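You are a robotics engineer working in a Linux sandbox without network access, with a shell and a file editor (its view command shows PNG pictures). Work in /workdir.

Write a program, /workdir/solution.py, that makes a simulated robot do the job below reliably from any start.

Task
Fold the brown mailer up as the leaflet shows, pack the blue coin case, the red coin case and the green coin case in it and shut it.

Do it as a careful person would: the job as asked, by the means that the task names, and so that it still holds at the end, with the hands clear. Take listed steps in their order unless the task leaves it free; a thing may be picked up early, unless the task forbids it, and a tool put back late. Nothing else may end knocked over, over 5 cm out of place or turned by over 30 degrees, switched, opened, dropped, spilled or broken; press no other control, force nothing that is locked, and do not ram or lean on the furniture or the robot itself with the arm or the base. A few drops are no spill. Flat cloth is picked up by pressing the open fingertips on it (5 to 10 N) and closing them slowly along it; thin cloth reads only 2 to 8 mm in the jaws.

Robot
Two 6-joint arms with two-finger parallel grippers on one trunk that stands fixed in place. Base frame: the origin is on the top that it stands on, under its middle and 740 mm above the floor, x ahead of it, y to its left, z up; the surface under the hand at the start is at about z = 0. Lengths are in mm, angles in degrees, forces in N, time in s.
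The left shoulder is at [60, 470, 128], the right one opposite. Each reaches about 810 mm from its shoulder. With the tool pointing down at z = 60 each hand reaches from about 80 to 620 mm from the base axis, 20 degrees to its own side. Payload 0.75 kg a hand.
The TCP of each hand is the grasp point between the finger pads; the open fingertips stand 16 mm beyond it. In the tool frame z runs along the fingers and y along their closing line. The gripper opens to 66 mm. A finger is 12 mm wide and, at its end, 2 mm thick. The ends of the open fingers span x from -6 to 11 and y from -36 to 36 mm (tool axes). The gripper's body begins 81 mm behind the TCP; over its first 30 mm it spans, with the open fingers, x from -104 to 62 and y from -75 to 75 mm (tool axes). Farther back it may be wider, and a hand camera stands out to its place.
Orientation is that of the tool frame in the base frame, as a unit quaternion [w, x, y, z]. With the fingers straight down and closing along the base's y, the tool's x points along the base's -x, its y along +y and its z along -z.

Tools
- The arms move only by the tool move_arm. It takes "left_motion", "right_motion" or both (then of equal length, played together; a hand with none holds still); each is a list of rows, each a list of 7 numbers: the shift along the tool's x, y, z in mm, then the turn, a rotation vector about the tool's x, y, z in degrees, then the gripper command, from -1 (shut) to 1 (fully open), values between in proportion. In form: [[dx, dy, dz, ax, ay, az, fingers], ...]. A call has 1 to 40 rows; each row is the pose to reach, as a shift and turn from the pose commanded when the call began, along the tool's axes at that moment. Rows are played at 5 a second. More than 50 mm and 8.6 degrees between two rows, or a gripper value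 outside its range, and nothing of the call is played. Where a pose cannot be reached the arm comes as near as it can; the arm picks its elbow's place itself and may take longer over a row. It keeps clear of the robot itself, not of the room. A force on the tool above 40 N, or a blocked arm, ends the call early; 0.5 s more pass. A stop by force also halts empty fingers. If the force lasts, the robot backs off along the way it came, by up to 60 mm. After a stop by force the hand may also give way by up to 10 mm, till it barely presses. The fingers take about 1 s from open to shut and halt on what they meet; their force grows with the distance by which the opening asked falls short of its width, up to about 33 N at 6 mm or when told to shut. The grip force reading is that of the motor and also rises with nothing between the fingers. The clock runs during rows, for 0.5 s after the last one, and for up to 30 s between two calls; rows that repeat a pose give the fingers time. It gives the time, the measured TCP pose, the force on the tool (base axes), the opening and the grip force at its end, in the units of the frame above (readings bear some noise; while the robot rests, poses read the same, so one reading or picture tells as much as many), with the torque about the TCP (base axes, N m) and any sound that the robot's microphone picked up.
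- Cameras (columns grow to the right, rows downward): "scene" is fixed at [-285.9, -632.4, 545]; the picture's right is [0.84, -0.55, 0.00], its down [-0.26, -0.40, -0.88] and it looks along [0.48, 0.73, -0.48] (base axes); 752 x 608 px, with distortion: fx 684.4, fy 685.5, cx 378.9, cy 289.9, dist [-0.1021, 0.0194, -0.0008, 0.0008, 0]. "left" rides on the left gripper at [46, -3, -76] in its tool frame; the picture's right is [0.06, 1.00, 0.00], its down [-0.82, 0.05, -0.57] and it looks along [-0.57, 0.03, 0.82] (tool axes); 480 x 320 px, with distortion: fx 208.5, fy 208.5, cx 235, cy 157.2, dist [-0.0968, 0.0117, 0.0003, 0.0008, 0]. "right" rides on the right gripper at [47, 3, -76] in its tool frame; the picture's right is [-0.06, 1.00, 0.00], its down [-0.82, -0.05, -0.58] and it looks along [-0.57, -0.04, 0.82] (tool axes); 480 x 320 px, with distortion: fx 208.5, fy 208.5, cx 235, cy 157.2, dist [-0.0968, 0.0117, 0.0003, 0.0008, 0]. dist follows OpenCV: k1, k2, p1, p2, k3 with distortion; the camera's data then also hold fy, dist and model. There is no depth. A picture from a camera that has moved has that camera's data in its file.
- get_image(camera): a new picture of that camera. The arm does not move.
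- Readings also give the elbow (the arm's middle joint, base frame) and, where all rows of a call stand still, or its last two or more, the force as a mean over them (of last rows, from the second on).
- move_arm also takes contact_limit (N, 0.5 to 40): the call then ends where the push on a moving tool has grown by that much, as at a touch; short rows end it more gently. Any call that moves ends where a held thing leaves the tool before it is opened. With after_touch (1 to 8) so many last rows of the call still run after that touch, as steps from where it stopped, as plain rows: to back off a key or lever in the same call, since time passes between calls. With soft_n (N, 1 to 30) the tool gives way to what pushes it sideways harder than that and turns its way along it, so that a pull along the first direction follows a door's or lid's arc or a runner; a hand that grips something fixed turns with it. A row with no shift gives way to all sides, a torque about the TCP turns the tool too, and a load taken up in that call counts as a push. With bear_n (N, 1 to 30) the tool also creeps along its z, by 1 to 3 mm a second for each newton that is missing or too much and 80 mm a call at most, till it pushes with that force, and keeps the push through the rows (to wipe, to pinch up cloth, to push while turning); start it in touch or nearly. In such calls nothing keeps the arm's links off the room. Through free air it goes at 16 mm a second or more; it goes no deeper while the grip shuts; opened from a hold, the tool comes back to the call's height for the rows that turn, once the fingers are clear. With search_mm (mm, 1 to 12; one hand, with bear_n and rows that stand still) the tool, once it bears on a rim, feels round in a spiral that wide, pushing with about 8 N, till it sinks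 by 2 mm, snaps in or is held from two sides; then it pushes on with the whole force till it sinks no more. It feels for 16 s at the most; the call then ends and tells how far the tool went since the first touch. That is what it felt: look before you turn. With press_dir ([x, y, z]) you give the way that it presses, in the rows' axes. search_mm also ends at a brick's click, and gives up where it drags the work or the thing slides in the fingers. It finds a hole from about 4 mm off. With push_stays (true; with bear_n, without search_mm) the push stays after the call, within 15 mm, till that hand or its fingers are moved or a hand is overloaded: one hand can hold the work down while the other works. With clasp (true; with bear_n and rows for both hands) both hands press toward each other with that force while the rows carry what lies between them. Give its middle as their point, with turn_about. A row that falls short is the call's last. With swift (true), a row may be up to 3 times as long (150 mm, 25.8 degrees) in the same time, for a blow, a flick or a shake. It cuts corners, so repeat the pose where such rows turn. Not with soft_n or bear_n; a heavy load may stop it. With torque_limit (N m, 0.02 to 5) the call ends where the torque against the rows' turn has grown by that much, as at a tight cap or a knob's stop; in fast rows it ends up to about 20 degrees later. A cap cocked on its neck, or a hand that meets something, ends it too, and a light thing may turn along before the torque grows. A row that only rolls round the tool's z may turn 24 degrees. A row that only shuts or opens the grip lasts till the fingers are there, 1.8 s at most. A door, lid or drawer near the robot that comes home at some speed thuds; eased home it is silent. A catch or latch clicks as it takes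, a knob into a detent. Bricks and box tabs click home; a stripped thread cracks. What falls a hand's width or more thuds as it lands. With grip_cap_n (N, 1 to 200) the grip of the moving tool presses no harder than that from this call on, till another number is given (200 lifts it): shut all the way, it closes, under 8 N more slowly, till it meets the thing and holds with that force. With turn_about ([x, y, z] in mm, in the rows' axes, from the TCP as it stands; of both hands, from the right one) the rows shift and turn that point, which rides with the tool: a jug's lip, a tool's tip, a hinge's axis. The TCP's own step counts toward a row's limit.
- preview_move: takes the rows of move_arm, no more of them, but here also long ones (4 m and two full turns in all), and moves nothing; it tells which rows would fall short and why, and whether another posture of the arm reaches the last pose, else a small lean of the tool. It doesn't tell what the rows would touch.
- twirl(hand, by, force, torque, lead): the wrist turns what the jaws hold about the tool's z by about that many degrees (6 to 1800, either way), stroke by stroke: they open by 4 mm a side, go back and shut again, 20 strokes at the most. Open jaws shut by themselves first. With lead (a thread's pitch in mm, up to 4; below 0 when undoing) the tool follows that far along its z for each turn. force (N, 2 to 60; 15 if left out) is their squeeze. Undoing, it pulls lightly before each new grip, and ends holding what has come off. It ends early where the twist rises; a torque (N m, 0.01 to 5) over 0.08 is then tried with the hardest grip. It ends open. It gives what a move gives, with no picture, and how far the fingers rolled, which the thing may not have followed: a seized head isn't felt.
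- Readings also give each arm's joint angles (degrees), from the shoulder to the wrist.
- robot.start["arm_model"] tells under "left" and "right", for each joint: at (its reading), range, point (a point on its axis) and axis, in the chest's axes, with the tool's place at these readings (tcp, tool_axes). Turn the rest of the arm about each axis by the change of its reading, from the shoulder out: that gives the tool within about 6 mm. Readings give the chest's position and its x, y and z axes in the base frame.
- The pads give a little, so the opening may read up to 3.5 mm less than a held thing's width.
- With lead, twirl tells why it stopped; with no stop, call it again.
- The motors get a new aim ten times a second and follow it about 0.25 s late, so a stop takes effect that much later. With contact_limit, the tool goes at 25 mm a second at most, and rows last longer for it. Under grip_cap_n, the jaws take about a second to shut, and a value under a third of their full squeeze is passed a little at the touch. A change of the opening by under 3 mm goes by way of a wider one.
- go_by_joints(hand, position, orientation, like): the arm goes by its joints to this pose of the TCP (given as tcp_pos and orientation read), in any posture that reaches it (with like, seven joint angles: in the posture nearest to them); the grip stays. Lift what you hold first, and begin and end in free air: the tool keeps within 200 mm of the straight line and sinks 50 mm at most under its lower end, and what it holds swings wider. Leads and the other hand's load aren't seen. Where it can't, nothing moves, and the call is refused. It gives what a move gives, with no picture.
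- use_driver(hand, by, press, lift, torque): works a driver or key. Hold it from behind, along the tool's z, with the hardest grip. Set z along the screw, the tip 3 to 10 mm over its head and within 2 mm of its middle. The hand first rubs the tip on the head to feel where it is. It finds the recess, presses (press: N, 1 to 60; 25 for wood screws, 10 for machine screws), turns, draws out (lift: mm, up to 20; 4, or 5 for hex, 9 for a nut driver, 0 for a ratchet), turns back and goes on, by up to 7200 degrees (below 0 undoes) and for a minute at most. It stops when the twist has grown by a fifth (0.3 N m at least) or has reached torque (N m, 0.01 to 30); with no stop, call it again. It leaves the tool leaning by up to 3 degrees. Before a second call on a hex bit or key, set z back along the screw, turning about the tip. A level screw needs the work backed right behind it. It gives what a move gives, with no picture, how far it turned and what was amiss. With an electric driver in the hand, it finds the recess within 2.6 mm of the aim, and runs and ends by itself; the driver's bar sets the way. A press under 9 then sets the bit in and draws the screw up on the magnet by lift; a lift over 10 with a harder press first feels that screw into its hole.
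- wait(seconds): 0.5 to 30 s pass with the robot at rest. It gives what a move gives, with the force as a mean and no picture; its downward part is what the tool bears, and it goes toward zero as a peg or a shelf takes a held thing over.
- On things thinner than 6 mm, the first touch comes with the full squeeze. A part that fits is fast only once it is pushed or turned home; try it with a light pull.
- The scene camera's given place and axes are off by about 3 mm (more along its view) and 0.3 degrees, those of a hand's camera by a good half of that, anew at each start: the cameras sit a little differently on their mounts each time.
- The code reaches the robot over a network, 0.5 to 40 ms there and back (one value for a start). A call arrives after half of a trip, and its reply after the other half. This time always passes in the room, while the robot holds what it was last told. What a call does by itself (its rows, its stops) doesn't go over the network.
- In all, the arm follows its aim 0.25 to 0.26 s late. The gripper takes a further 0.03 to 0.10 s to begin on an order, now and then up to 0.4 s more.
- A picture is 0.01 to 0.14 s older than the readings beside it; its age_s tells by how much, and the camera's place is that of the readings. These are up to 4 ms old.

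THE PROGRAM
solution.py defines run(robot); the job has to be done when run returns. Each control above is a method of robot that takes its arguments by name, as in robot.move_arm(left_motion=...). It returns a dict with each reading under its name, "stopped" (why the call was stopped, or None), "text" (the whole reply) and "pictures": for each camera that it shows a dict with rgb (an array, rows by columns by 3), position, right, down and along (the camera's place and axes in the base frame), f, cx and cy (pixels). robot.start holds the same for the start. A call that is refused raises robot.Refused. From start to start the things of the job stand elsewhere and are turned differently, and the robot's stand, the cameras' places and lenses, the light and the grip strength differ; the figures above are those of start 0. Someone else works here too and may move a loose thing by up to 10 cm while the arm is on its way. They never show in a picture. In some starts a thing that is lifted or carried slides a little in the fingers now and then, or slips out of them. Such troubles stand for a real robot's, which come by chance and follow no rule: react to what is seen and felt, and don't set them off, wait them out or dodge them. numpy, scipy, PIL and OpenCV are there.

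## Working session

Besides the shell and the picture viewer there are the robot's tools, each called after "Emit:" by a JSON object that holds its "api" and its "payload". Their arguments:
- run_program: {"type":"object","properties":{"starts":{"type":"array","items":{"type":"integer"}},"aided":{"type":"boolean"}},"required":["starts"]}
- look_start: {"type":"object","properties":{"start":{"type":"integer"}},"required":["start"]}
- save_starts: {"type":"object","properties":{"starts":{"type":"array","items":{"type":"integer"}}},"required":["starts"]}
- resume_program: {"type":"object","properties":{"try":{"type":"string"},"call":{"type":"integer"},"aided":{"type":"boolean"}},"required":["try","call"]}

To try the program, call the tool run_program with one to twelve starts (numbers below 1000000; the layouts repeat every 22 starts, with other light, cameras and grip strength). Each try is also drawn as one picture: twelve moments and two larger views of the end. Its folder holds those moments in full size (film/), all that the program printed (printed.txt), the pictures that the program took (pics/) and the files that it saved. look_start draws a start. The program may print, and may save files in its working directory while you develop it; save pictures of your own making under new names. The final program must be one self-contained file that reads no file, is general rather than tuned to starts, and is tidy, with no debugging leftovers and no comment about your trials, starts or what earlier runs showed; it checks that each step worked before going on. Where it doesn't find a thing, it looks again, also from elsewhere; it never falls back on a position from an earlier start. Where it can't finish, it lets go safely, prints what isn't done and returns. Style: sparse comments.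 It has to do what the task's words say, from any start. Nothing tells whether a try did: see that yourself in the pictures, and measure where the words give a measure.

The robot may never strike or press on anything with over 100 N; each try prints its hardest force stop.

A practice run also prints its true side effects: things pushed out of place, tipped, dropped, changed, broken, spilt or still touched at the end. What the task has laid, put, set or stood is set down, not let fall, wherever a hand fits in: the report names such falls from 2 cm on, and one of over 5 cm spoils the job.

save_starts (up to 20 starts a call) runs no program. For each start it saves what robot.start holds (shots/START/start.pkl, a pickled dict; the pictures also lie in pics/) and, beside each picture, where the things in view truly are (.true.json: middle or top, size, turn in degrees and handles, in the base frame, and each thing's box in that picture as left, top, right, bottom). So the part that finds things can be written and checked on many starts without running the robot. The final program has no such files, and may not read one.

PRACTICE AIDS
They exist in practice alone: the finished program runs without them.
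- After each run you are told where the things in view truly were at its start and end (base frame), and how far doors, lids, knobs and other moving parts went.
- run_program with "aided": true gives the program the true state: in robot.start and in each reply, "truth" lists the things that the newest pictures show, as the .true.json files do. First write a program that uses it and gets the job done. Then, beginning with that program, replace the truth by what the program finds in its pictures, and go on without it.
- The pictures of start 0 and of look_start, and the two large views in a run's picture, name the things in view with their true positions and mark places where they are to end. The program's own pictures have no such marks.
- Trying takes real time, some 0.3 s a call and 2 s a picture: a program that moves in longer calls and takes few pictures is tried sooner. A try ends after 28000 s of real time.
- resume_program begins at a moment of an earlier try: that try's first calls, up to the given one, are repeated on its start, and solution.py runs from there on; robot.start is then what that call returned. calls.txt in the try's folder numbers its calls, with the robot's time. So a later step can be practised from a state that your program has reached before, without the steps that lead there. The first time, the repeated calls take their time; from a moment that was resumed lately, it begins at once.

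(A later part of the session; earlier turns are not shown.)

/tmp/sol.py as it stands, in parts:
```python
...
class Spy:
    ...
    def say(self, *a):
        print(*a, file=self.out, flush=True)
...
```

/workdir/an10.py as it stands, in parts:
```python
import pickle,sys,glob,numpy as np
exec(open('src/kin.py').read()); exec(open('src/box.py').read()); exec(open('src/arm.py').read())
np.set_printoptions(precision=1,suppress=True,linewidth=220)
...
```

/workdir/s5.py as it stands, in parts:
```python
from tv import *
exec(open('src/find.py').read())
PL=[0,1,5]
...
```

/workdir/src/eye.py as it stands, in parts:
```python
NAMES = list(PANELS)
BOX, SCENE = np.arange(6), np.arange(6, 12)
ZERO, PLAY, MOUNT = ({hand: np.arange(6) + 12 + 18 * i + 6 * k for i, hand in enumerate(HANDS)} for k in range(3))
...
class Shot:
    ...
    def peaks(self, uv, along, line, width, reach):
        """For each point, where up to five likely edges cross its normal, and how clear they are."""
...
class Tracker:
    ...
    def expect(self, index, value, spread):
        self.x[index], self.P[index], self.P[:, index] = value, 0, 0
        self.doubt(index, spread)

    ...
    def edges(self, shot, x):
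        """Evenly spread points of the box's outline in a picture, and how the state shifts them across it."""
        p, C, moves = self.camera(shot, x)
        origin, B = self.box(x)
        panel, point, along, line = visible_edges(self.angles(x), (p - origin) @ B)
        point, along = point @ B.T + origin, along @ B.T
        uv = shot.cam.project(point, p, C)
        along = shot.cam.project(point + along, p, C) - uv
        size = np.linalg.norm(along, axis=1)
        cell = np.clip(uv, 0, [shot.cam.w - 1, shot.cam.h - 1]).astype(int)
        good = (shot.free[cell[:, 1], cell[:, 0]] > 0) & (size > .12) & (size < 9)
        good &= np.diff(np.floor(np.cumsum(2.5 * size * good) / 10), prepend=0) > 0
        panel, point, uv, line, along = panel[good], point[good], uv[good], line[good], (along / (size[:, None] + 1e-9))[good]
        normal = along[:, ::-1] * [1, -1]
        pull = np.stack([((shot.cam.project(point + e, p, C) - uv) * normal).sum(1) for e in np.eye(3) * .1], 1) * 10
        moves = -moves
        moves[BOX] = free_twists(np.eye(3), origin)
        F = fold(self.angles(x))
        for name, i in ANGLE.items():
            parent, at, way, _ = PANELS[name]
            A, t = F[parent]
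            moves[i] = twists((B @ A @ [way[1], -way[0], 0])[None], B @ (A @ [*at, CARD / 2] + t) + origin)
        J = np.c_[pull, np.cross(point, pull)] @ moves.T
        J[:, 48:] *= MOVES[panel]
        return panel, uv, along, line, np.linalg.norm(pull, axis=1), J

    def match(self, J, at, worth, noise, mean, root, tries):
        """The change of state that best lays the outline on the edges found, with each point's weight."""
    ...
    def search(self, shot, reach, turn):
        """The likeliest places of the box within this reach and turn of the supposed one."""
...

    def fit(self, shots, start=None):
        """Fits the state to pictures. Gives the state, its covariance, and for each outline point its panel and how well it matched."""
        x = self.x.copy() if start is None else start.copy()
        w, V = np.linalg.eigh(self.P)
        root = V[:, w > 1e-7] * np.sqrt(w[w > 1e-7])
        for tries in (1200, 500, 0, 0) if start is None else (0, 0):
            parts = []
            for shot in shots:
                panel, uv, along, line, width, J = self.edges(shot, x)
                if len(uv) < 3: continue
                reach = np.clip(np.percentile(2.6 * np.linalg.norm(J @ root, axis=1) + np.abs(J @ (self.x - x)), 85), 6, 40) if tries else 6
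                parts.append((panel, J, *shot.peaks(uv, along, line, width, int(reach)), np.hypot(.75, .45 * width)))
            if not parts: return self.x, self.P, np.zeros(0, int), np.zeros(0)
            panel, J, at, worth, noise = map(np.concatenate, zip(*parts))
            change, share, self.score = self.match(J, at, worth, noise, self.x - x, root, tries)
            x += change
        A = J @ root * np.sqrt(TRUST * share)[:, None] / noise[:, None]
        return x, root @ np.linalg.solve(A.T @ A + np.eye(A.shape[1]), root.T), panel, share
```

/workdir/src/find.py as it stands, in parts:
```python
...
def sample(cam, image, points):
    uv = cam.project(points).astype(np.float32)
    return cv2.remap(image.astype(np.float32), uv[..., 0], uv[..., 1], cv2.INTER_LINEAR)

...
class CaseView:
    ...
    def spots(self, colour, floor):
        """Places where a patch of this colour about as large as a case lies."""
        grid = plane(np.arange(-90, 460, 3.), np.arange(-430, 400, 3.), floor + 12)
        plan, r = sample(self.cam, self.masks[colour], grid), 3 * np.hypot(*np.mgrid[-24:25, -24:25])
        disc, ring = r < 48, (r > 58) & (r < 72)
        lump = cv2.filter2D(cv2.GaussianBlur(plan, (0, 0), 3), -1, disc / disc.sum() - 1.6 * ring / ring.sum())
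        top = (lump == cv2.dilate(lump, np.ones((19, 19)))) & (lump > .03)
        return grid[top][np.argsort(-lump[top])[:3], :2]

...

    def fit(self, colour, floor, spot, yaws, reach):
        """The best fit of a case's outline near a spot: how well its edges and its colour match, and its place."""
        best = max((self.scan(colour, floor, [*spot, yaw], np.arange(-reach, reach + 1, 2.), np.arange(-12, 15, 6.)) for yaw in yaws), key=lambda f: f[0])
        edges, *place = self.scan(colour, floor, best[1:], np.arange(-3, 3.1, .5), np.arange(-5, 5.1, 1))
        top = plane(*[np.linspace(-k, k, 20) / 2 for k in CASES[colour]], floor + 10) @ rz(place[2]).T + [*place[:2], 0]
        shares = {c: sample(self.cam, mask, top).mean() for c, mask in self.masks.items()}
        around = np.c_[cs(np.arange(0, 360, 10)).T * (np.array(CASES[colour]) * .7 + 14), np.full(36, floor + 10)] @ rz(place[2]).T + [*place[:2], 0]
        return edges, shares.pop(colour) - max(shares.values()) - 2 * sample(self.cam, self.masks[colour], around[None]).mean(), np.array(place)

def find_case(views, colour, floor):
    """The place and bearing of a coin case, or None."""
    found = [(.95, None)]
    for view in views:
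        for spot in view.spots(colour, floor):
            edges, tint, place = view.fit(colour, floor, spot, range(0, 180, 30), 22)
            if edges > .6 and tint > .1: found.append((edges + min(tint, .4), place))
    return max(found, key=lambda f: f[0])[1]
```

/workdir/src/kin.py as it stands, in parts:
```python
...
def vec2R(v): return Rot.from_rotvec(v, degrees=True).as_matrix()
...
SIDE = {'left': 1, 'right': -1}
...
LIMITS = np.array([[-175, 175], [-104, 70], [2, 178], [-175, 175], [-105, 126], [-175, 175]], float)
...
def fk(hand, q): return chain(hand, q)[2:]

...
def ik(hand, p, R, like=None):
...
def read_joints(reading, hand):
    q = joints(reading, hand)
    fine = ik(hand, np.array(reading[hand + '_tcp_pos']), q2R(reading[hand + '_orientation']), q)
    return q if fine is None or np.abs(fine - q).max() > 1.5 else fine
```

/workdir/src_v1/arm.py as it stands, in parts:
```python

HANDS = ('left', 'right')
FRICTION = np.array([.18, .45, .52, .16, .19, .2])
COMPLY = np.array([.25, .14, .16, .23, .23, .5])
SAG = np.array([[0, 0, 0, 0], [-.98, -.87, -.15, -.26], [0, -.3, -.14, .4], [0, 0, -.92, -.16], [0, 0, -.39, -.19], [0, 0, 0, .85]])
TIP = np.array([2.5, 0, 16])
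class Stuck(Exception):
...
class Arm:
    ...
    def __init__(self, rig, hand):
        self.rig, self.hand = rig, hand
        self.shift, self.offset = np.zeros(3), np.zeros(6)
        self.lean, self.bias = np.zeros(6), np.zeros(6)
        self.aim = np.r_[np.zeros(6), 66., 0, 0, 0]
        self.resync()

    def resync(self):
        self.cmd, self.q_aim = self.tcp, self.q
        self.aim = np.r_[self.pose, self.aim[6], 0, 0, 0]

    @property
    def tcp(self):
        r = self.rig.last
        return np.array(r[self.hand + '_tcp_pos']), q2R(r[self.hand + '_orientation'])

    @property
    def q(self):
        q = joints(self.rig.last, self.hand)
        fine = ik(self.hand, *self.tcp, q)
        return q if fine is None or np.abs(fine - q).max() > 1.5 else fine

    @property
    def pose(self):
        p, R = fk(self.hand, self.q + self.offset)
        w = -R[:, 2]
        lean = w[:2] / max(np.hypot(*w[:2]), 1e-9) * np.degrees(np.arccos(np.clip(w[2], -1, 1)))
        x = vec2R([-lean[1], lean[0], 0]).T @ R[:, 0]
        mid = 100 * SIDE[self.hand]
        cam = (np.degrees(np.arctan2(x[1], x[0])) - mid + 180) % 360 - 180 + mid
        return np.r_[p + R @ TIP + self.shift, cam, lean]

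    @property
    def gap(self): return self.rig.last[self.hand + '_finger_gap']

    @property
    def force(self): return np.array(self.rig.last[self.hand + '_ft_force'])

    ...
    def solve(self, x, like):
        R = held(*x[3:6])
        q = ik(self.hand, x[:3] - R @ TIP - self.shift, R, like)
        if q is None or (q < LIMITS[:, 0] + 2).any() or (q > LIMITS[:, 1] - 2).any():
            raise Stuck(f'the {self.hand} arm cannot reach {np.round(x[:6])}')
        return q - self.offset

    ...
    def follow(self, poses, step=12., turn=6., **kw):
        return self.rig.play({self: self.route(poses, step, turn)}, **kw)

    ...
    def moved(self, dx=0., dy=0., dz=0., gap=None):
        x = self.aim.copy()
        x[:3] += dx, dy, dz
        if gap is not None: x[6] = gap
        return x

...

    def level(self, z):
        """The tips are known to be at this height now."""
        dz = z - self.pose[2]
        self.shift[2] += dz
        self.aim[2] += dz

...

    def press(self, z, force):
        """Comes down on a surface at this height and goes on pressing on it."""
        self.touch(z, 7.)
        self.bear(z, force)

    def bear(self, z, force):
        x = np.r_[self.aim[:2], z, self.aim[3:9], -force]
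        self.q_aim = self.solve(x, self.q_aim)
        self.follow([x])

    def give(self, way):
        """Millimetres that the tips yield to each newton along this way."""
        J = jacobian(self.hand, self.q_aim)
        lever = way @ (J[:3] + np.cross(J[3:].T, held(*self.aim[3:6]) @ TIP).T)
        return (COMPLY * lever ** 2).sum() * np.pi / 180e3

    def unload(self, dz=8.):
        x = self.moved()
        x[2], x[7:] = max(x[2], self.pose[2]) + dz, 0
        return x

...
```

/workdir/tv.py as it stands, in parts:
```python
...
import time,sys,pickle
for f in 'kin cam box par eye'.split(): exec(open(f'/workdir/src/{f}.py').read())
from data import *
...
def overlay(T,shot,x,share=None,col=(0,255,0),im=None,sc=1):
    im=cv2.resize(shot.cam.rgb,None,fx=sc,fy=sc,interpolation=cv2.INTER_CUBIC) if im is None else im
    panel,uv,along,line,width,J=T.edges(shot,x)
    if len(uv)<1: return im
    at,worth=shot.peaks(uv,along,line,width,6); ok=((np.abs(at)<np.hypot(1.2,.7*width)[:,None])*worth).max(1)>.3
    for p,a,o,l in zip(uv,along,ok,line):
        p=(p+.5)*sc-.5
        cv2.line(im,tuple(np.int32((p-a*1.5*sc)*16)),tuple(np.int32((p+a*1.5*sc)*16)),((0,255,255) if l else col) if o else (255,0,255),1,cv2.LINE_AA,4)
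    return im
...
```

```bash
cd /workdir && python3 - <<'EOF'
s=open('src/find.py').read()
s=s.replace("np.arange(-90, 460, 3.)","np.arange(-70, 370, 3.)")
s=s.replace("- 2 * sample(self.cam, self.masks[colour], around[None]).mean()","- 3 * sample(self.cam, self.masks[colour], around[None]).mean()")
s=s.replace("found = [(.95, None)]","found = [(0, None)]").replace("if edges > .6 and tint > .1: found.append((edges + min(tint, .4), place))","if edges > .7 and tint > .08: found.append((edges + .3 * min(tint, .5), place))")
open('src/find.py','w').write(s)

s=open('src/arm.py').read()
s=s.replace("\nHANDS = ('left', 'right')\n","\n")
s=s.replace("""        self.shift, self.offset = np.zeros(3), np.zeros(6)
        self.lean, self.bias = np.zeros(6), np.zeros(6)
        self.aim = np.r_[np.zeros(6), 66., 0, 0, 0]
""","""        self.offset, self.lean, self.bias = np.zeros((3, 6))
        self.aim = np.array([0, 0, 0, 100 * SIDE[hand], 0, 0, 66., 0, 0, 0])
""")
a=s.index("    @property\n    def q(self):"); b=s.index("    @property\n    def gap")
s=s[:a]+'''    @property
    def q(self): return read_joints(self.rig.last, self.hand)

    @property
    def pose(self): return self.pose_at(self.q)

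    def pose_at(self, q):
        p, R = fk(self.hand, q + self.offset)
        w = -R[:, 2]
        lean = w[:2] / max(np.hypot(*w[:2]), 1e-9) * np.degrees(np.arccos(np.clip(w[2], -1, 1)))
        x = vec2R([-lean[1], lean[0], 0]).T @ R[:, 0]
        cam = (np.degrees(np.arctan2(x[1], x[0])) - self.aim[3] + 180) % 360 - 180 + self.aim[3]
        return np.r_[p + R @ TIP, cam, lean]

    def calibrate(self, offset):
        self.offset = offset
        self.aim[:6] = self.pose_at(self.q_aim)

'''+s[b:]
s=s.replace("q = ik(self.hand, x[:3] - R @ TIP - self.shift, R, like)\n        if q is None or (q < LIMITS[:, 0] + 2).any() or (q > LIMITS[:, 1] - 2).any():",
"q = ik(self.hand, x[:3] - R @ TIP, R, like)\n        if q is None or (q - self.offset < LIMITS[:, 0] + 1).any() or (q - self.offset > LIMITS[:, 1] - 1).any():")
a=s.index("    def level(self, z):"); b=s.index("    def bear(")
s=s[:a]+'''    def press(self, z, force):
        """Comes down on a surface at about this height and goes on pressing on it."""
        while self.force[2] < 7 or self.pose[2] > z + 6:
            if self.aim[2] < z - 22: raise Stuck(f'the {self.hand} hand found nothing to press on')
            self.follow([self.moved(dz=-1.5)])
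        self.rig.robot.say('      touch', self.hand, round(self.pose[2] - z, 1), round(self.aim[2] - z, 1), self.force)  # dev
        self.bear(self.pose[2], force)

'''+s[b:]
a=s.index("    def give(self"); b=s.index("    def unload(")
s=s[:a]+s[b:]
open('src/arm.py','w').write(s)

s=open('src/eye.py').read()
s=s.replace("BOX, SCENE = np.arange(6), np.arange(6, 12)","BOX, PLACE, LEVEL, SCENE = np.arange(6), np.array([0, 1, 5]), np.array([2, 3, 4]), np.arange(6, 12)")
a=s.index("    def fit(self")
s=s[:a]+'''    def fit(self, shots, start=None):
        """Fits the state to pictures. Gives a score, the state, its covariance, and how well each outline point matched."""
        x = self.x.copy() if start is None else start.copy()
        w, V = np.linalg.eigh(self.P)
        root = V[:, w > 1e-7] * np.sqrt(w[w > 1e-7])
        for tries in (1200, 500, 0, 0) if start is None else (0, 0):
            parts = []
            for shot in shots:
                uv, along, line, width, J = self.edges(shot, x)
                if len(uv) < 3: continue
                reach = np.clip(np.percentile(2.6 * np.linalg.norm(J @ root, axis=1) + np.abs(J @ (self.x - x)), 85), 6, 40) if tries else 6
                parts.append((J, *shot.peaks(uv, along, line, width, int(reach)), np.hypot(.75, .45 * width)))
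            if not parts: return -99, self.x, self.P, np.zeros(1)
            J, at, worth, noise = map(np.concatenate, zip(*parts))
            change, share, score = self.match(J, at, worth, noise, self.x - x, root, tries)
            x += change
        A = J @ root * np.sqrt(TRUST * share)[:, None] / noise[:, None]
        return score - .2 * len(share), x, root @ np.linalg.solve(A.T @ A + np.eye(A.shape[1]), root.T), share

    def best(self, shots, guesses):
        """The best of the fits that begin with each guess: a list of parts of the state, with their values and spreads."""
        x, P, fits = self.x, self.P, []
        for guess in guesses:
            self.x, self.P = x.copy(), P.copy()
            for part in guess: self.expect(*part)
            fits.append(self.fit(shots))
        self.x, self.P = x, P
        self.fits = fits  # dev
        return max(fits, key=lambda fit: fit[0])

    def accept(self, fit):
        _, x, P, share = fit
        good = len(share) >= 25 and share.mean() > .45
        self.quality = len(share), share.mean()  # dev
        if good: self.x, self.P = x, P
        return good

    def locate(self, shots, reach, turn):
        """Looks for the box all over this reach and turn."""
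        places = [place for shot in shots for place in self.search(shot, reach, turn)]
        start = self.best(shots, [[(PLACE, place, [8, 8, 4])] for place in places])[1]
        x, P = self.x.copy(), self.P.copy()
        self.expect(PLACE, start[PLACE], [60, 60, 30])
        if self.accept(self.fit(shots, start)): return True
        self.x, self.P = x, P
        return False
'''
s=s.replace("return panel, uv, along, line, np.linalg.norm(pull, axis=1), J","return uv, along, line, np.linalg.norm(pull, axis=1), J")
open('src/eye.py','w').write(s)
s=open('tv.py').read().replace("panel,uv,along,line,width,J=T.edges","uv,along,line,width,J=T.edges").replace("'kin cam box par eye'","'kin cam box par eye find'")
open('tv.py','w').write(s)
EOF
cat runs/036_start7/notes.txt | cut -c1-200 | sed -n 60,200p | grep -v "^       [lr] tip" | head -70
```

```text
[95] under t=97.1 [58.0, 189.0, 2.0] -69.0 0 back=13.3 front=83.5 lid=2.9 Rfront ear=-6.2
[98] lid 45 t=99.8 [58.0, 189.0, 4.0] -69.0 0 back=36.8 front=83.5 lid=11.5 Rfront ear=-6.2 Router=-2.4 Rtop=2.6 tuck=2.9
[101] lid 100 t=102.5 [58.0, 189.0, 2.0] -69.0 1 back=92.6 front=83.5 lid=9.5 Rfront ear=-6.2 Router=-2.2 Rtop=1.9 tuck=2.6
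[105] lid held t=111.8 [58.0, 189.0, 2.0] -69.0 0 back=137.7 front=83.5 lid=21.6 Rback ear=-4.7 Rfront ear=-6.2 tuck=2.6
[109] lid free t=116.2 [58.0, 189.0, 2.0] -69.0 0 back=79.6 front=83.5 lid=9.4 Rback ear=-1.1 Rfront ear=-6.2 tuck=1.5
== end 111 118.4
```

```bash
cd /workdir && for r in 042 044 047 048 049; do echo "## $r"; cat runs/${r}_start7/notes.txt | cut -c1-250 | grep -v "^       [lr] tip" | sed -e 's/ t=[0-9.]*//' -e 's/front ear/fe/g; s/back ear/be/g' | cut -c1-170; done | head -120
```

```text
## 042
== press_back 111 118.4
[116] behind [57.0, 187.0, 2.0] -69.0 0 back=78.4 Lbe=-1.1 lid=9.1 Rbe=-1.1 Rfe=-6.2 tuck=1.5
[120] back held [57.0, 187.0, 2.0] -69.0 0 back=147.3 front=79.7 lid=11.6 Rbe=-26.2 Rfe=-6.2 tuck=1.4
[124] back free [57.0, 186.0, 2.0] -69.0 0 back=87.6 front=79.6 lid=9.8 Rbe=-10.2 Rfe=-6.2 tuck=1.4
== right_hold 126 141.4
[128] begin [58.0, 184.0, 2.0] -69.0 0 back=87.1 front=79.6 lid=9.7 Rbe=-10.2 Rfe=-6.2 tuck=1.4
[136] pinched [62.0, 187.0, 2.0] -69.0 0 back=85.7 front=87.3 Lbe=-10.2 Lfe=-6.2 lid=9.4 Rfe=-6.2
[138] shifted to [152. 193.  39.] [156.0, 196.0, 2.0] -51.0 0 back=85.0 front=87.6 Lbe=-10.2 Lfe=-6.2 lid=9.4
== right_ears 139 158.9
[141] before be [156.0, 196.0, 2.0] -51.0 0 front=87.4 Lbe=-10.2 Lfe=-6.2 Rbe=-10.2
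[143] be 90 [156.0, 197.0, 2.0] -50.0 0 back=84.3 front=87.6 Lfe=-6.2 Rbe=85.6 Rfe=-6.2
[146] be held [156.0, 197.0, 2.0] -50.0 0 back=72.4 front=87.5 Lfe=-6.2 lid=9.3 Rbe=146.2 Rfe=-6.2
[149] be free [156.0, 197.0, 2.0] -50.0 0 front=87.5 Lbe=-10.2 Lfe=-6.2 Rbe=83.0 Rfe=-6.2
[152] shifted [147.0, 175.0, 2.0] -41.0 0 front=86.6 Lbe=-10.2 Lfe=-6.2 Rbe=82.9 Rfe=-6.2
[153] lean [147.0, 175.0, 2.0] -41.0 0 front=86.6 Lbe=-10.2 Lfe=-6.2 Rbe=82.9 Rfe=-6.2
[156] ear pinched [147.0, 174.0, 2.0] -41.0 0 back=72.7 front=86.5 Lfe=-6.2 Rbe=88.7 Rfe=-6.2
[158] ear down [147.0, 172.0, 2.0] -42.0 0 back=74.8 front=86.8 Lfe=-6.2 Rbe=88.6 Rfe=-6.2
[162] back righted [147.0, 172.0, 2.0] -41.0 0 front=86.8 Lfe=-6.2 lid=9.0 Rbe=83.0 Rfe=-6.2
[164] before fe [147.0, 172.0, 2.0] -41.0 0 back=74.9 front=86.6 Lbe=-10.2 Lfe=-6.2 Rfe=-6.2
[166] fe 90 [147.0, 173.0, 2.0] -41.0 0 front=86.7 Lbe=-10.2 Lfe=-6.2 Rbe=82.9 Rfe=85.9
[169] fe held [147.0, 173.0, 2.0] -41.0 0 back=74.9 front=86.5 Lbe=-10.2 Lfe=-6.2 Rbe=82.9 Rfe=165.2
[172] fe free [146.0, 173.0, 2.0] -41.0 0 front=86.5 Lbe=-10.2 Lfe=-6.1 Rbe=82.9 Rfe=94.4
== right_wall 172 197.4
[174] before flap [146.0, 173.0, 2.0] -41.0 0 back=74.9 front=86.5 Lbe=-10.2 Lfe=-6.1 Rbe=82.9
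[177] lifted [146.0, 175.0, 13.0] -41.0 5 back=75.0 front=86.5 Lbe=-9.7 Lfe=-6.1 Louter=3.7 Ltop=1.0 Rbe=82.9
[180] hooked [145.0, 176.0, 2.0] -40.0 0 back=75.0 front=87.0 Lbe=-9.6 Lfe=-6.1 Louter=0.9 Ltop=1.0 Rbe=82.9 Rfe=94.4 Rinner=4.9 Router=10.5 Rtop=5.6
[183] flap up [145.0, 175.0, 2.0] -40.0 0 front=86.8 Lbe=-9.6 Lfe=-6.1 Louter=0.9 Ltop=1.0 lid=9.0 Rbe=87.3 Rinner=6.3 Router=83.3 Rtop=7.1
[185] rolled [145.0, 175.0, 2.0] -40.0 0 back=75.5 front=86.8 Lfe=-6.1 Louter=0.9 Ltop=1.0 lid=9.0 Rbe=97.5 Rinner=14.0 Router=90.6 Rtop=61.1
[187] astride [145.0, 174.0, 2.0] -40.0 0 back=76.2 front=86.9 Lfe=-6.1 Louter=0.9 Ltop=1.0 lid=9.0 Rbe=86.7 Rinner=12.1 Router=80.8 Rtop=75.8
[189] half down [145.0, 174.0, 2.0] -40.0 0 back=76.9 front=87.0 Lfe=-6.1 Louter=0.9 Ltop=1.0 lid=8.9 Rbe=88.8 Rinner=73.0 Router=87.5 Rtop=60.1
[191] down [146.0, 174.0, 2.0] -40.0 0 back=77.4 front=87.0 Lbe=-9.6 Lfe=-6.1 Louter=0.8 Ltop=1.0 Rbe=89.3 Rinner=111.7 Router=89.4 Rtop=51.2
[193] squeezed [146.0, 174.0, 2.0] -40.0 0 back=77.8 front=87.0 Lbe=-9.6 Lfe=-6.1 Louter=0.8 Ltop=1.0 Rbe=89.4 Rinner=112.4 Router=89.5 Rtop=50.9
[195] pressed [146.0, 174.0, 2.0] -40.0 0 back=78.1 front=87.0 Lbe=-9.6 Lfe=-6.1 Louter=0.8 Ltop=1.0 Rbe=89.4 Rinner=112.6 Router=89.5 Rtop=50.8
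[197] opened [146.0, 174.0, 2.0] -40.0 0 back=78.5 front=86.9 Lbe=-9.6 Lfe=-6.1 Louter=0.8 Ltop=1.0 Rbe=89.2 Rinner=100.4 Router=88.8 Rtop=53.7
[200] side free [146.0, 172.0, 2.0] -41.0 0 front=87.4 Lbe=-9.6 Lfe=-6.1 Louter=0.8 Ltop=1.0 lid=8.9 Rbe=83.0 Rinner=60.5 Router=49.9 Rtop=38.7
== end 200 220.2
## 044
== right_wall 172 198.1
[174] before flap [146.0, 172.0, 2.0] -41.0 0 back=83.6 front=86.5 Lbe=-10.2 Lfe=-6.1
[177] lifted [146.0, 175.0, 12.0] -41.0 5 back=83.4 front=86.2 Lbe=-10.2 Lfe=-6.1 Louter=3.7
[180] hooked [145.0, 176.0, 2.0] -40.0 0 back=83.2 front=86.7 Lbe=-10.2 Lfe=-6.1 Louter=0.9 Ltop=0.8 Rbe=83.2 Rfe=95.0 Rinner=5.0 Router=9.6 Rtop=5.6
[183] flap up [145.0, 175.0, 2.0] -40.0 0 front=86.7 Lfe=-6.1 Louter=0.9 lid=9.0 Rbe=88.1 Rfe=95.0 Rinner=6.3 Router=83.2 Rtop=7.1
[185] rolled [145.0, 175.0, 2.0] -40.0 0 back=82.5 front=86.6 Lfe=-6.1 Louter=0.9 lid=8.9 Rbe=91.5 Rfe=95.0 Rinner=12.5 Router=90.6 Rtop=64.2
[187] astride [145.0, 174.0, 2.0] -40.0 0 front=86.7 Lfe=-6.1 Louter=0.9 lid=8.9 Rbe=88.2 Rfe=95.0 Rinner=9.6 Router=83.6 Rtop=75.4
[189] half down [145.0, 174.0, 2.0] -40.0 0 back=83.2 front=87.1 Lfe=-6.1 Louter=0.9 Rbe=88.8 Rfe=93.0 Rinner=56.1 Router=86.3 Rtop=75.2
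== right_click 189 215.2
[191] near [145.0, 173.0, 2.0] -41.0 0 back=83.5 front=87.2 Lfe=-6.1 Louter=0.8 Rbe=89.2 Rfe=90.3 Rinner=68.1 Router=88.6 Rtop=87.7
[193] nearer [145.0, 172.0, 2.0] -41.0 0 back=83.8 front=87.1 Lfe=-6.1 Louter=0.8 Rbe=89.3 Rfe=89.4 Rinner=93.6 Router=89.0 Rtop=76.5
[195] squeezed [146.0, 173.0, 2.0] -41.0 0 back=83.8 front=86.8 Lfe=-6.1 Louter=0.8 Rbe=90.0 Rfe=90.0 Rinner=111.5 Router=90.4 Rtop=68.5
[197] rocked out [146.0, 173.0, 2.0] -41.0 0 back=83.8 front=86.7 Lfe=-6.1 Louter=0.8 Rbe=89.9 Rfe=89.9 Rinner=119.9 Router=90.4 Rtop=59.7
   # 198 heard: click, click
[199] rocked in [146.0, 172.0, 2.0] -41.0 0 back=83.8 front=86.8 Lfe=-6.1 Louter=0.8 Rbe=90.0 Rfe=90.0 Rinner=100.6 Router=90.4 Rtop=79.7
[201] eased [146.0, 172.0, 2.0] -41.0 0 back=83.8 front=86.8 Lfe=-6.1 Louter=0.8 Rbe=89.4 Rfe=89.5 Rinner=100.6 Router=89.6 Rtop=78.5
[203] opened [146.0, 172.0, 2.0] -41.0 0 back=83.8 front=86.8 Lfe=-6.1 Louter=0.8 Rbe=89.4 Rfe=89.5 Rinner=100.6 Router=89.6 Rtop=78.5
[205] side free [146.0, 172.0, 2.0] -41.0 0 front=86.8 Lfe=-6.1 Louter=0.8 lid=8.9 Rbe=89.4 Rfe=89.5 Rinner=100.6 Router=89.6 Rtop=78.5
== end 205 227.6
## 047
== right_click 189 215.2
[192] squeezed [146.0, 172.0, 2.0] -41.0 0 back=83.5 front=86.7 Lbe=-10.2 Lfe=-6.1 Louter=0.8 lid=8.9 Rinner=111.6 Router=90.4 Rtop=68.4
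[194] rocked out [146.0, 172.0, 2.0] -41.0 0 back=83.5 front=86.6 Lbe=-10.2 Lfe=-6.1 Louter=0.8 lid=8.9 Rinner=119.4 Router=90.4 Rtop=60.1
   # 195 heard: click, click
[196] rocked in [146.0, 172.0, 2.0] -41.0 0 back=83.5 front=86.7 Lbe=-10.2 Lfe=-6.1 Louter=0.8 lid=8.9 Rinner=100.7 Router=90.4 Rtop=79.7
[200] side free [146.0, 172.0, 2.0] -41.0 0 back=83.5 front=86.7 Lbe=-10.2 Lfe=-6.1 Louter=0.8 lid=8.9 Rinner=100.7 Router=89.6 Rtop=78.4
== left_hold 200 225.3
[204] seated [146.0, 172.0, 2.0] -41.0 0 back=83.5 front=86.7 Lfe=-6.1 Louter=0.8 lid=8.9 Rbe=89.6 Rinner=98.5 Router=90.1 Rtop=81.9
[206] after seat [146.0, 172.0, 2.0] -41.0 0 back=83.5 front=86.7 Lfe=-6.1 Louter=0.8 lid=8.9 Rbe=89.4 Rinner=97.5 Router=89.5 Rtop=81.7
[214] side pinched [148.0, 173.0, 2.0] -42.0 0 back=83.5 front=86.7 Lfe=-6.1 Rinner=99.1 Router=90.1 Rtop=81.4
[217] shifted [108.0, 148.0, 2.0] -26.0 0 back=83.5 front=86.7 Lbe=-10.2 lid=8.8 Rinner=99.4 Router=90.2 Rtop=81.0
== left_ears 217 244.4
[220] before be [108.0, 148.0, 2.0] -26.0 0 back=83.5 front=86.7 Lbe=-10.1 lid=8.8 Rinner=99.4 Router=90.2 Rtop=81.0
[222] be 90 [108.0, 147.0, 2.0] -26.0 0 front=86.7 Lbe=82.8 Lfe=-6.1 Rbe=89.8 Rinner=99.4 Router=90.3 Rtop=81.0
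[225] be held [109.0, 148.0, 2.0] -26.0 0 back=83.5 front=86.7 Lbe=159.4 lid=8.8 Rbe=89.8 Rfe=89.8 Rinner=99.4 Router=90.3 Rtop=81.0
[228] be free [109.0, 148.0, 2.0] -26.0 0 front=86.6 Lbe=90.9 Lfe=-6.1 Rbe=89.8 Rfe=89.8 Rinner=99.4 Router=90.2 Rtop=81.0
[230] before fe [109.0, 148.0, 2.0] -26.0 0 front=86.6 Lfe=-6.1 Rbe=89.8 Rfe=89.8 Rinner=99.4 Router=90.2 Rtop=81.0
[232] fe 90 [109.0, 148.0, 2.0] -27.0 0 front=86.6 Lbe=90.9 Lfe=82.9 Rbe=89.7 Rfe=89.7 Rinner=99.4 Router=90.1 Rtop=81.0
[235] fe held [109.0, 148.0, 2.0] -27.0 0 back=83.5 front=86.6 Lbe=90.9 Lfe=158.1 Rfe=89.8 Rinner=99.4 Router=90.2 Rtop=81.0
[238] fe free [109.0, 148.0, 2.0] -27.0 0 front=86.6 Lbe=90.9 Lfe=90.0 Rbe=89.8 Rinner=99.4 Router=90.2 Rtop=81.0
== left_wall 238 270.3
[240] before flap [109.0, 148.0, 2.0] -27.0 0 back=83.5 front=86.6 Rbe=89.8 Rfe=89.7 Rinner=99.4 Router=90.2 Rtop=81.0
[243] lifted [107.0, 148.0, 9.0] -26.0 4 back=83.5 front=86.6 Rbe=89.5 Rfe=89.5 Rinner=99.9 Router=89.6 Rtop=80.5
[246] hooked [109.0, 149.0, 2.0] -26.0 0 front=86.6 Lfe=89.9 Linner=3.3 Louter=7.8 Ltop=3.9 Rbe=90.0 Rfe=90.0 Rinner=99.8 Router=90.4 Rtop=80.6
[249] flap up [109.0, 149.0, 2.0] -27.0 0 front=86.6 Lfe=89.9 Linner=6.1 Louter=84.0 Ltop=7.0 Rbe=89.8 Rfe=89.8 Rinner=99.6 Router=90.3 Rtop=80.8
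[251] rolled [109.0, 149.0, 2.0] -27.0 0 front=86.6 Lbe=90.9 Lfe=90.1 Linner=12.4 Louter=90.4 Ltop=64.4 lid=8.8 Rbe=89.8 Rinner=99.6 Router=90.3 Rtop=80.8
[253] astride [109.0, 150.0, 2.0] -27.0 0 front=86.6 Lbe=90.9 Lfe=90.0 Linner=9.1 Louter=82.0 Ltop=78.8 Rbe=89.9 Rinner=99.6 Router=90.3 Rtop=80.8
[255] half down [109.0, 150.0, 2.0] -27.0 0 front=86.6 Lbe=88.9 Lfe=90.0 Linner=60.9 Louter=86.2 Ltop=75.2 Rinner=99.6 Router=90.3 Rtop=80.8
[258] squeezed [109.0, 149.0, 2.0] -26.0 0 front=86.5 Lbe=90.0 Lfe=90.0 Linner=111.1 Louter=90.4 Ltop=68.9 Rinner=99.6 Router=90.4 Rtop=80.8
[260] rocked out [109.0, 149.0, 2.0] -26.0 0 front=86.5 Lbe=89.8 Lfe=89.8 Linner=117.5 Louter=90.3 Ltop=62.2 Rfe=89.9 Rinner=99.6 Router=90.4 Rtop=80.8
   # 261 heard: click, click
[262] rocked in [109.0, 149.0, 2.0] -26.0 0 front=86.5 Lbe=90.0 Lfe=90.0 Linner=99.9 Louter=90.5 Ltop=80.5 Rinner=99.6 Router=90.4 Rtop=80.8
[266] side free [109.0, 149.0, 2.0] -26.0 0 Lbe=89.5 Lfe=89.5 Linner=100.0 Louter=89.6 Ltop=79.2 Rbe=89.9 Rfe=89.9 Rinner=99.6 Router=90.4 Rtop=80.8
== end 266 297.0
## 048
== to_packing 266 297.0
[270] shifted [144.0, 129.0, 2.0] -29.0 0 back=84.4 front=86.5 lid=8.8 Rbe=89.5 Rfe=89.5 Rinner=99.6 Router=89.8 Rtop=80.8 tuck=1.2
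== pack_blue 273 305.9
[275] over blue [145.0, 129.0, 2.0] -29.0 0 Lbe=89.5 Linner=100.0 Louter=89.6 Ltop=79.2 lid=8.8 Rfe=89.5 Rtop=79.6 tuck=1.2
       blue [214.0, -195.0, 12.0] box [-249.4 -218.3   12. ] 118.0 0 R [ 213.8 -196.    78.4  -62.1   -7.1   13.4]
[277] at blue [145.0, 129.0, 2.0] -29.0 0 Lbe=89.5 Linner=100.0 Louter=89.6 Ltop=79.2 lid=8.8 Rfe=89.5 tuck=1.2
       blue [214.0, -195.0, 12.0] box [-249.4 -218.3   12. ] 118.0 0 R [ 215.3 -195.9    7.9  -62.3   -7.    13.5]
[279] holding blue [145.0, 129.0, 2.0] -29.0 0 Lbe=89.5 Linner=100.0 Louter=89.6 Ltop=79.2 lid=8.8 Rfe=89.5 tuck=1.2
       blue [215.0, -195.0, 12.0] box [-249.  -219.2   12. ] 118.0 0 R [ 215.4 -196.     6.5  -62.3   -7.    13.5]
[281] over box [145.0, 129.0, 2.0] -29.0 0 back=84.4 front=86.5 Lbe=89.5 Linner=100.0 Louter=89.6 Ltop=79.2 lid=8.8 Rinner=99.6 Rtop=79.6 tuck=1.2
       blue [118.0, 138.0, 78.0] box [-4.7 27.1 78. ] -120.0 3 R [119.6 140.4  77.2  61.   -7.1 -13.4]
       red [137.0, -232.0, 12.0] box [-319.1 -168.9   12. ] 110.0 0 R [119.6 140.4  77.2  61.   -7.1 -13.4]
       green [60.0, -268.0, 12.0] box [-387.9 -119.    12. ] 121.0 0 R [119.6 140.4  77.2  61.   -7.1 -13.4]
[284] down [145.0, 129.0, 2.0] -29.0 0 back=84.4 front=86.5 Lbe=89.5 Linner=100.0 Louter=89.6 Ltop=79.2 lid=8.8 Rbe=89.4 Rfe=89.5 Rinner=99.6 Rtop=79.6
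       blue [119.0, 143.0, 12.0] box [ 0.1 28.7 12. ] -119.0 2 R [119.7 145.2  10.7  61.2  -7.3 -13.7]
       red [137.0, -232.0, 12.0] box [-319.1 -168.9   12. ] 110.0 0 R [119.7 145.2  10.7  61.2  -7.3 -13.7]
       green [60.0, -268.0, 12.0] box [-387.9 -119.    12. ] 121.0 0 R [119.7 145.2  10.7  61.2  -7.3 -13.7]
[286] let go [145.0, 129.0, 2.0] -29.0 0 back=84.4 front=86.5 Lbe=89.5 Linner=100.0 Louter=89.6 Ltop=79.2 lid=8.8 Rbe=89.4 Rfe=89.5 Rinner=99.6 Rtop=79.6
       blue [119.0, 142.0, 11.0] box [-0.8 28.2 11. ] -120.0 0 R [119.8 144.8   9.8  61.2  -7.3 -13.6]
       red [137.0, -232.0, 12.0] box [-319.1 -168.9   12. ] 110.0 0 R [119.8 144.8   9.8  61.2  -7.3 -13.6]
       green [60.0, -268.0, 12.0] box [-387.9 -119.    12. ] 121.0 0 R [119.8 144.8   9.8  61.2  -7.3 -13.6]
[288] packed [145.0, 129.0, 2.0] -29.0 0 back=84.4 front=86.5 lid=8.8 Rbe=89.4 Rfe=89.5 Rinner=99.6 Router=89.6 Rtop=79.6 tuck=1.2
       blue [119.0, 142.0, 11.0] box [-0.8 28.2 11. ] -120.0 0 R [233.9  61.5  98.4  49.1  -7.1 -13. ]
       red [137.0, -232.0, 12.0] box [-319.1 -168.9   12. ] 110.0 0 R [233.9  61.5  98.4  49.1  -7.1 -13. ]
       green [60.0, -268.0, 12.0] box [-387.9 -119.    12. ] 121.0 0 R [233.9  61.5  98.4  49.1  -7.1 -13. ]
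== pack_red 288 326.4
[290] over red [145.0, 129.0, 2.0] -29.0 0 back=84.4 Lbe=89.5 Linner=100.0 Louter=89.6 Ltop=79.2 lid=8.8 tuck=1.2
```

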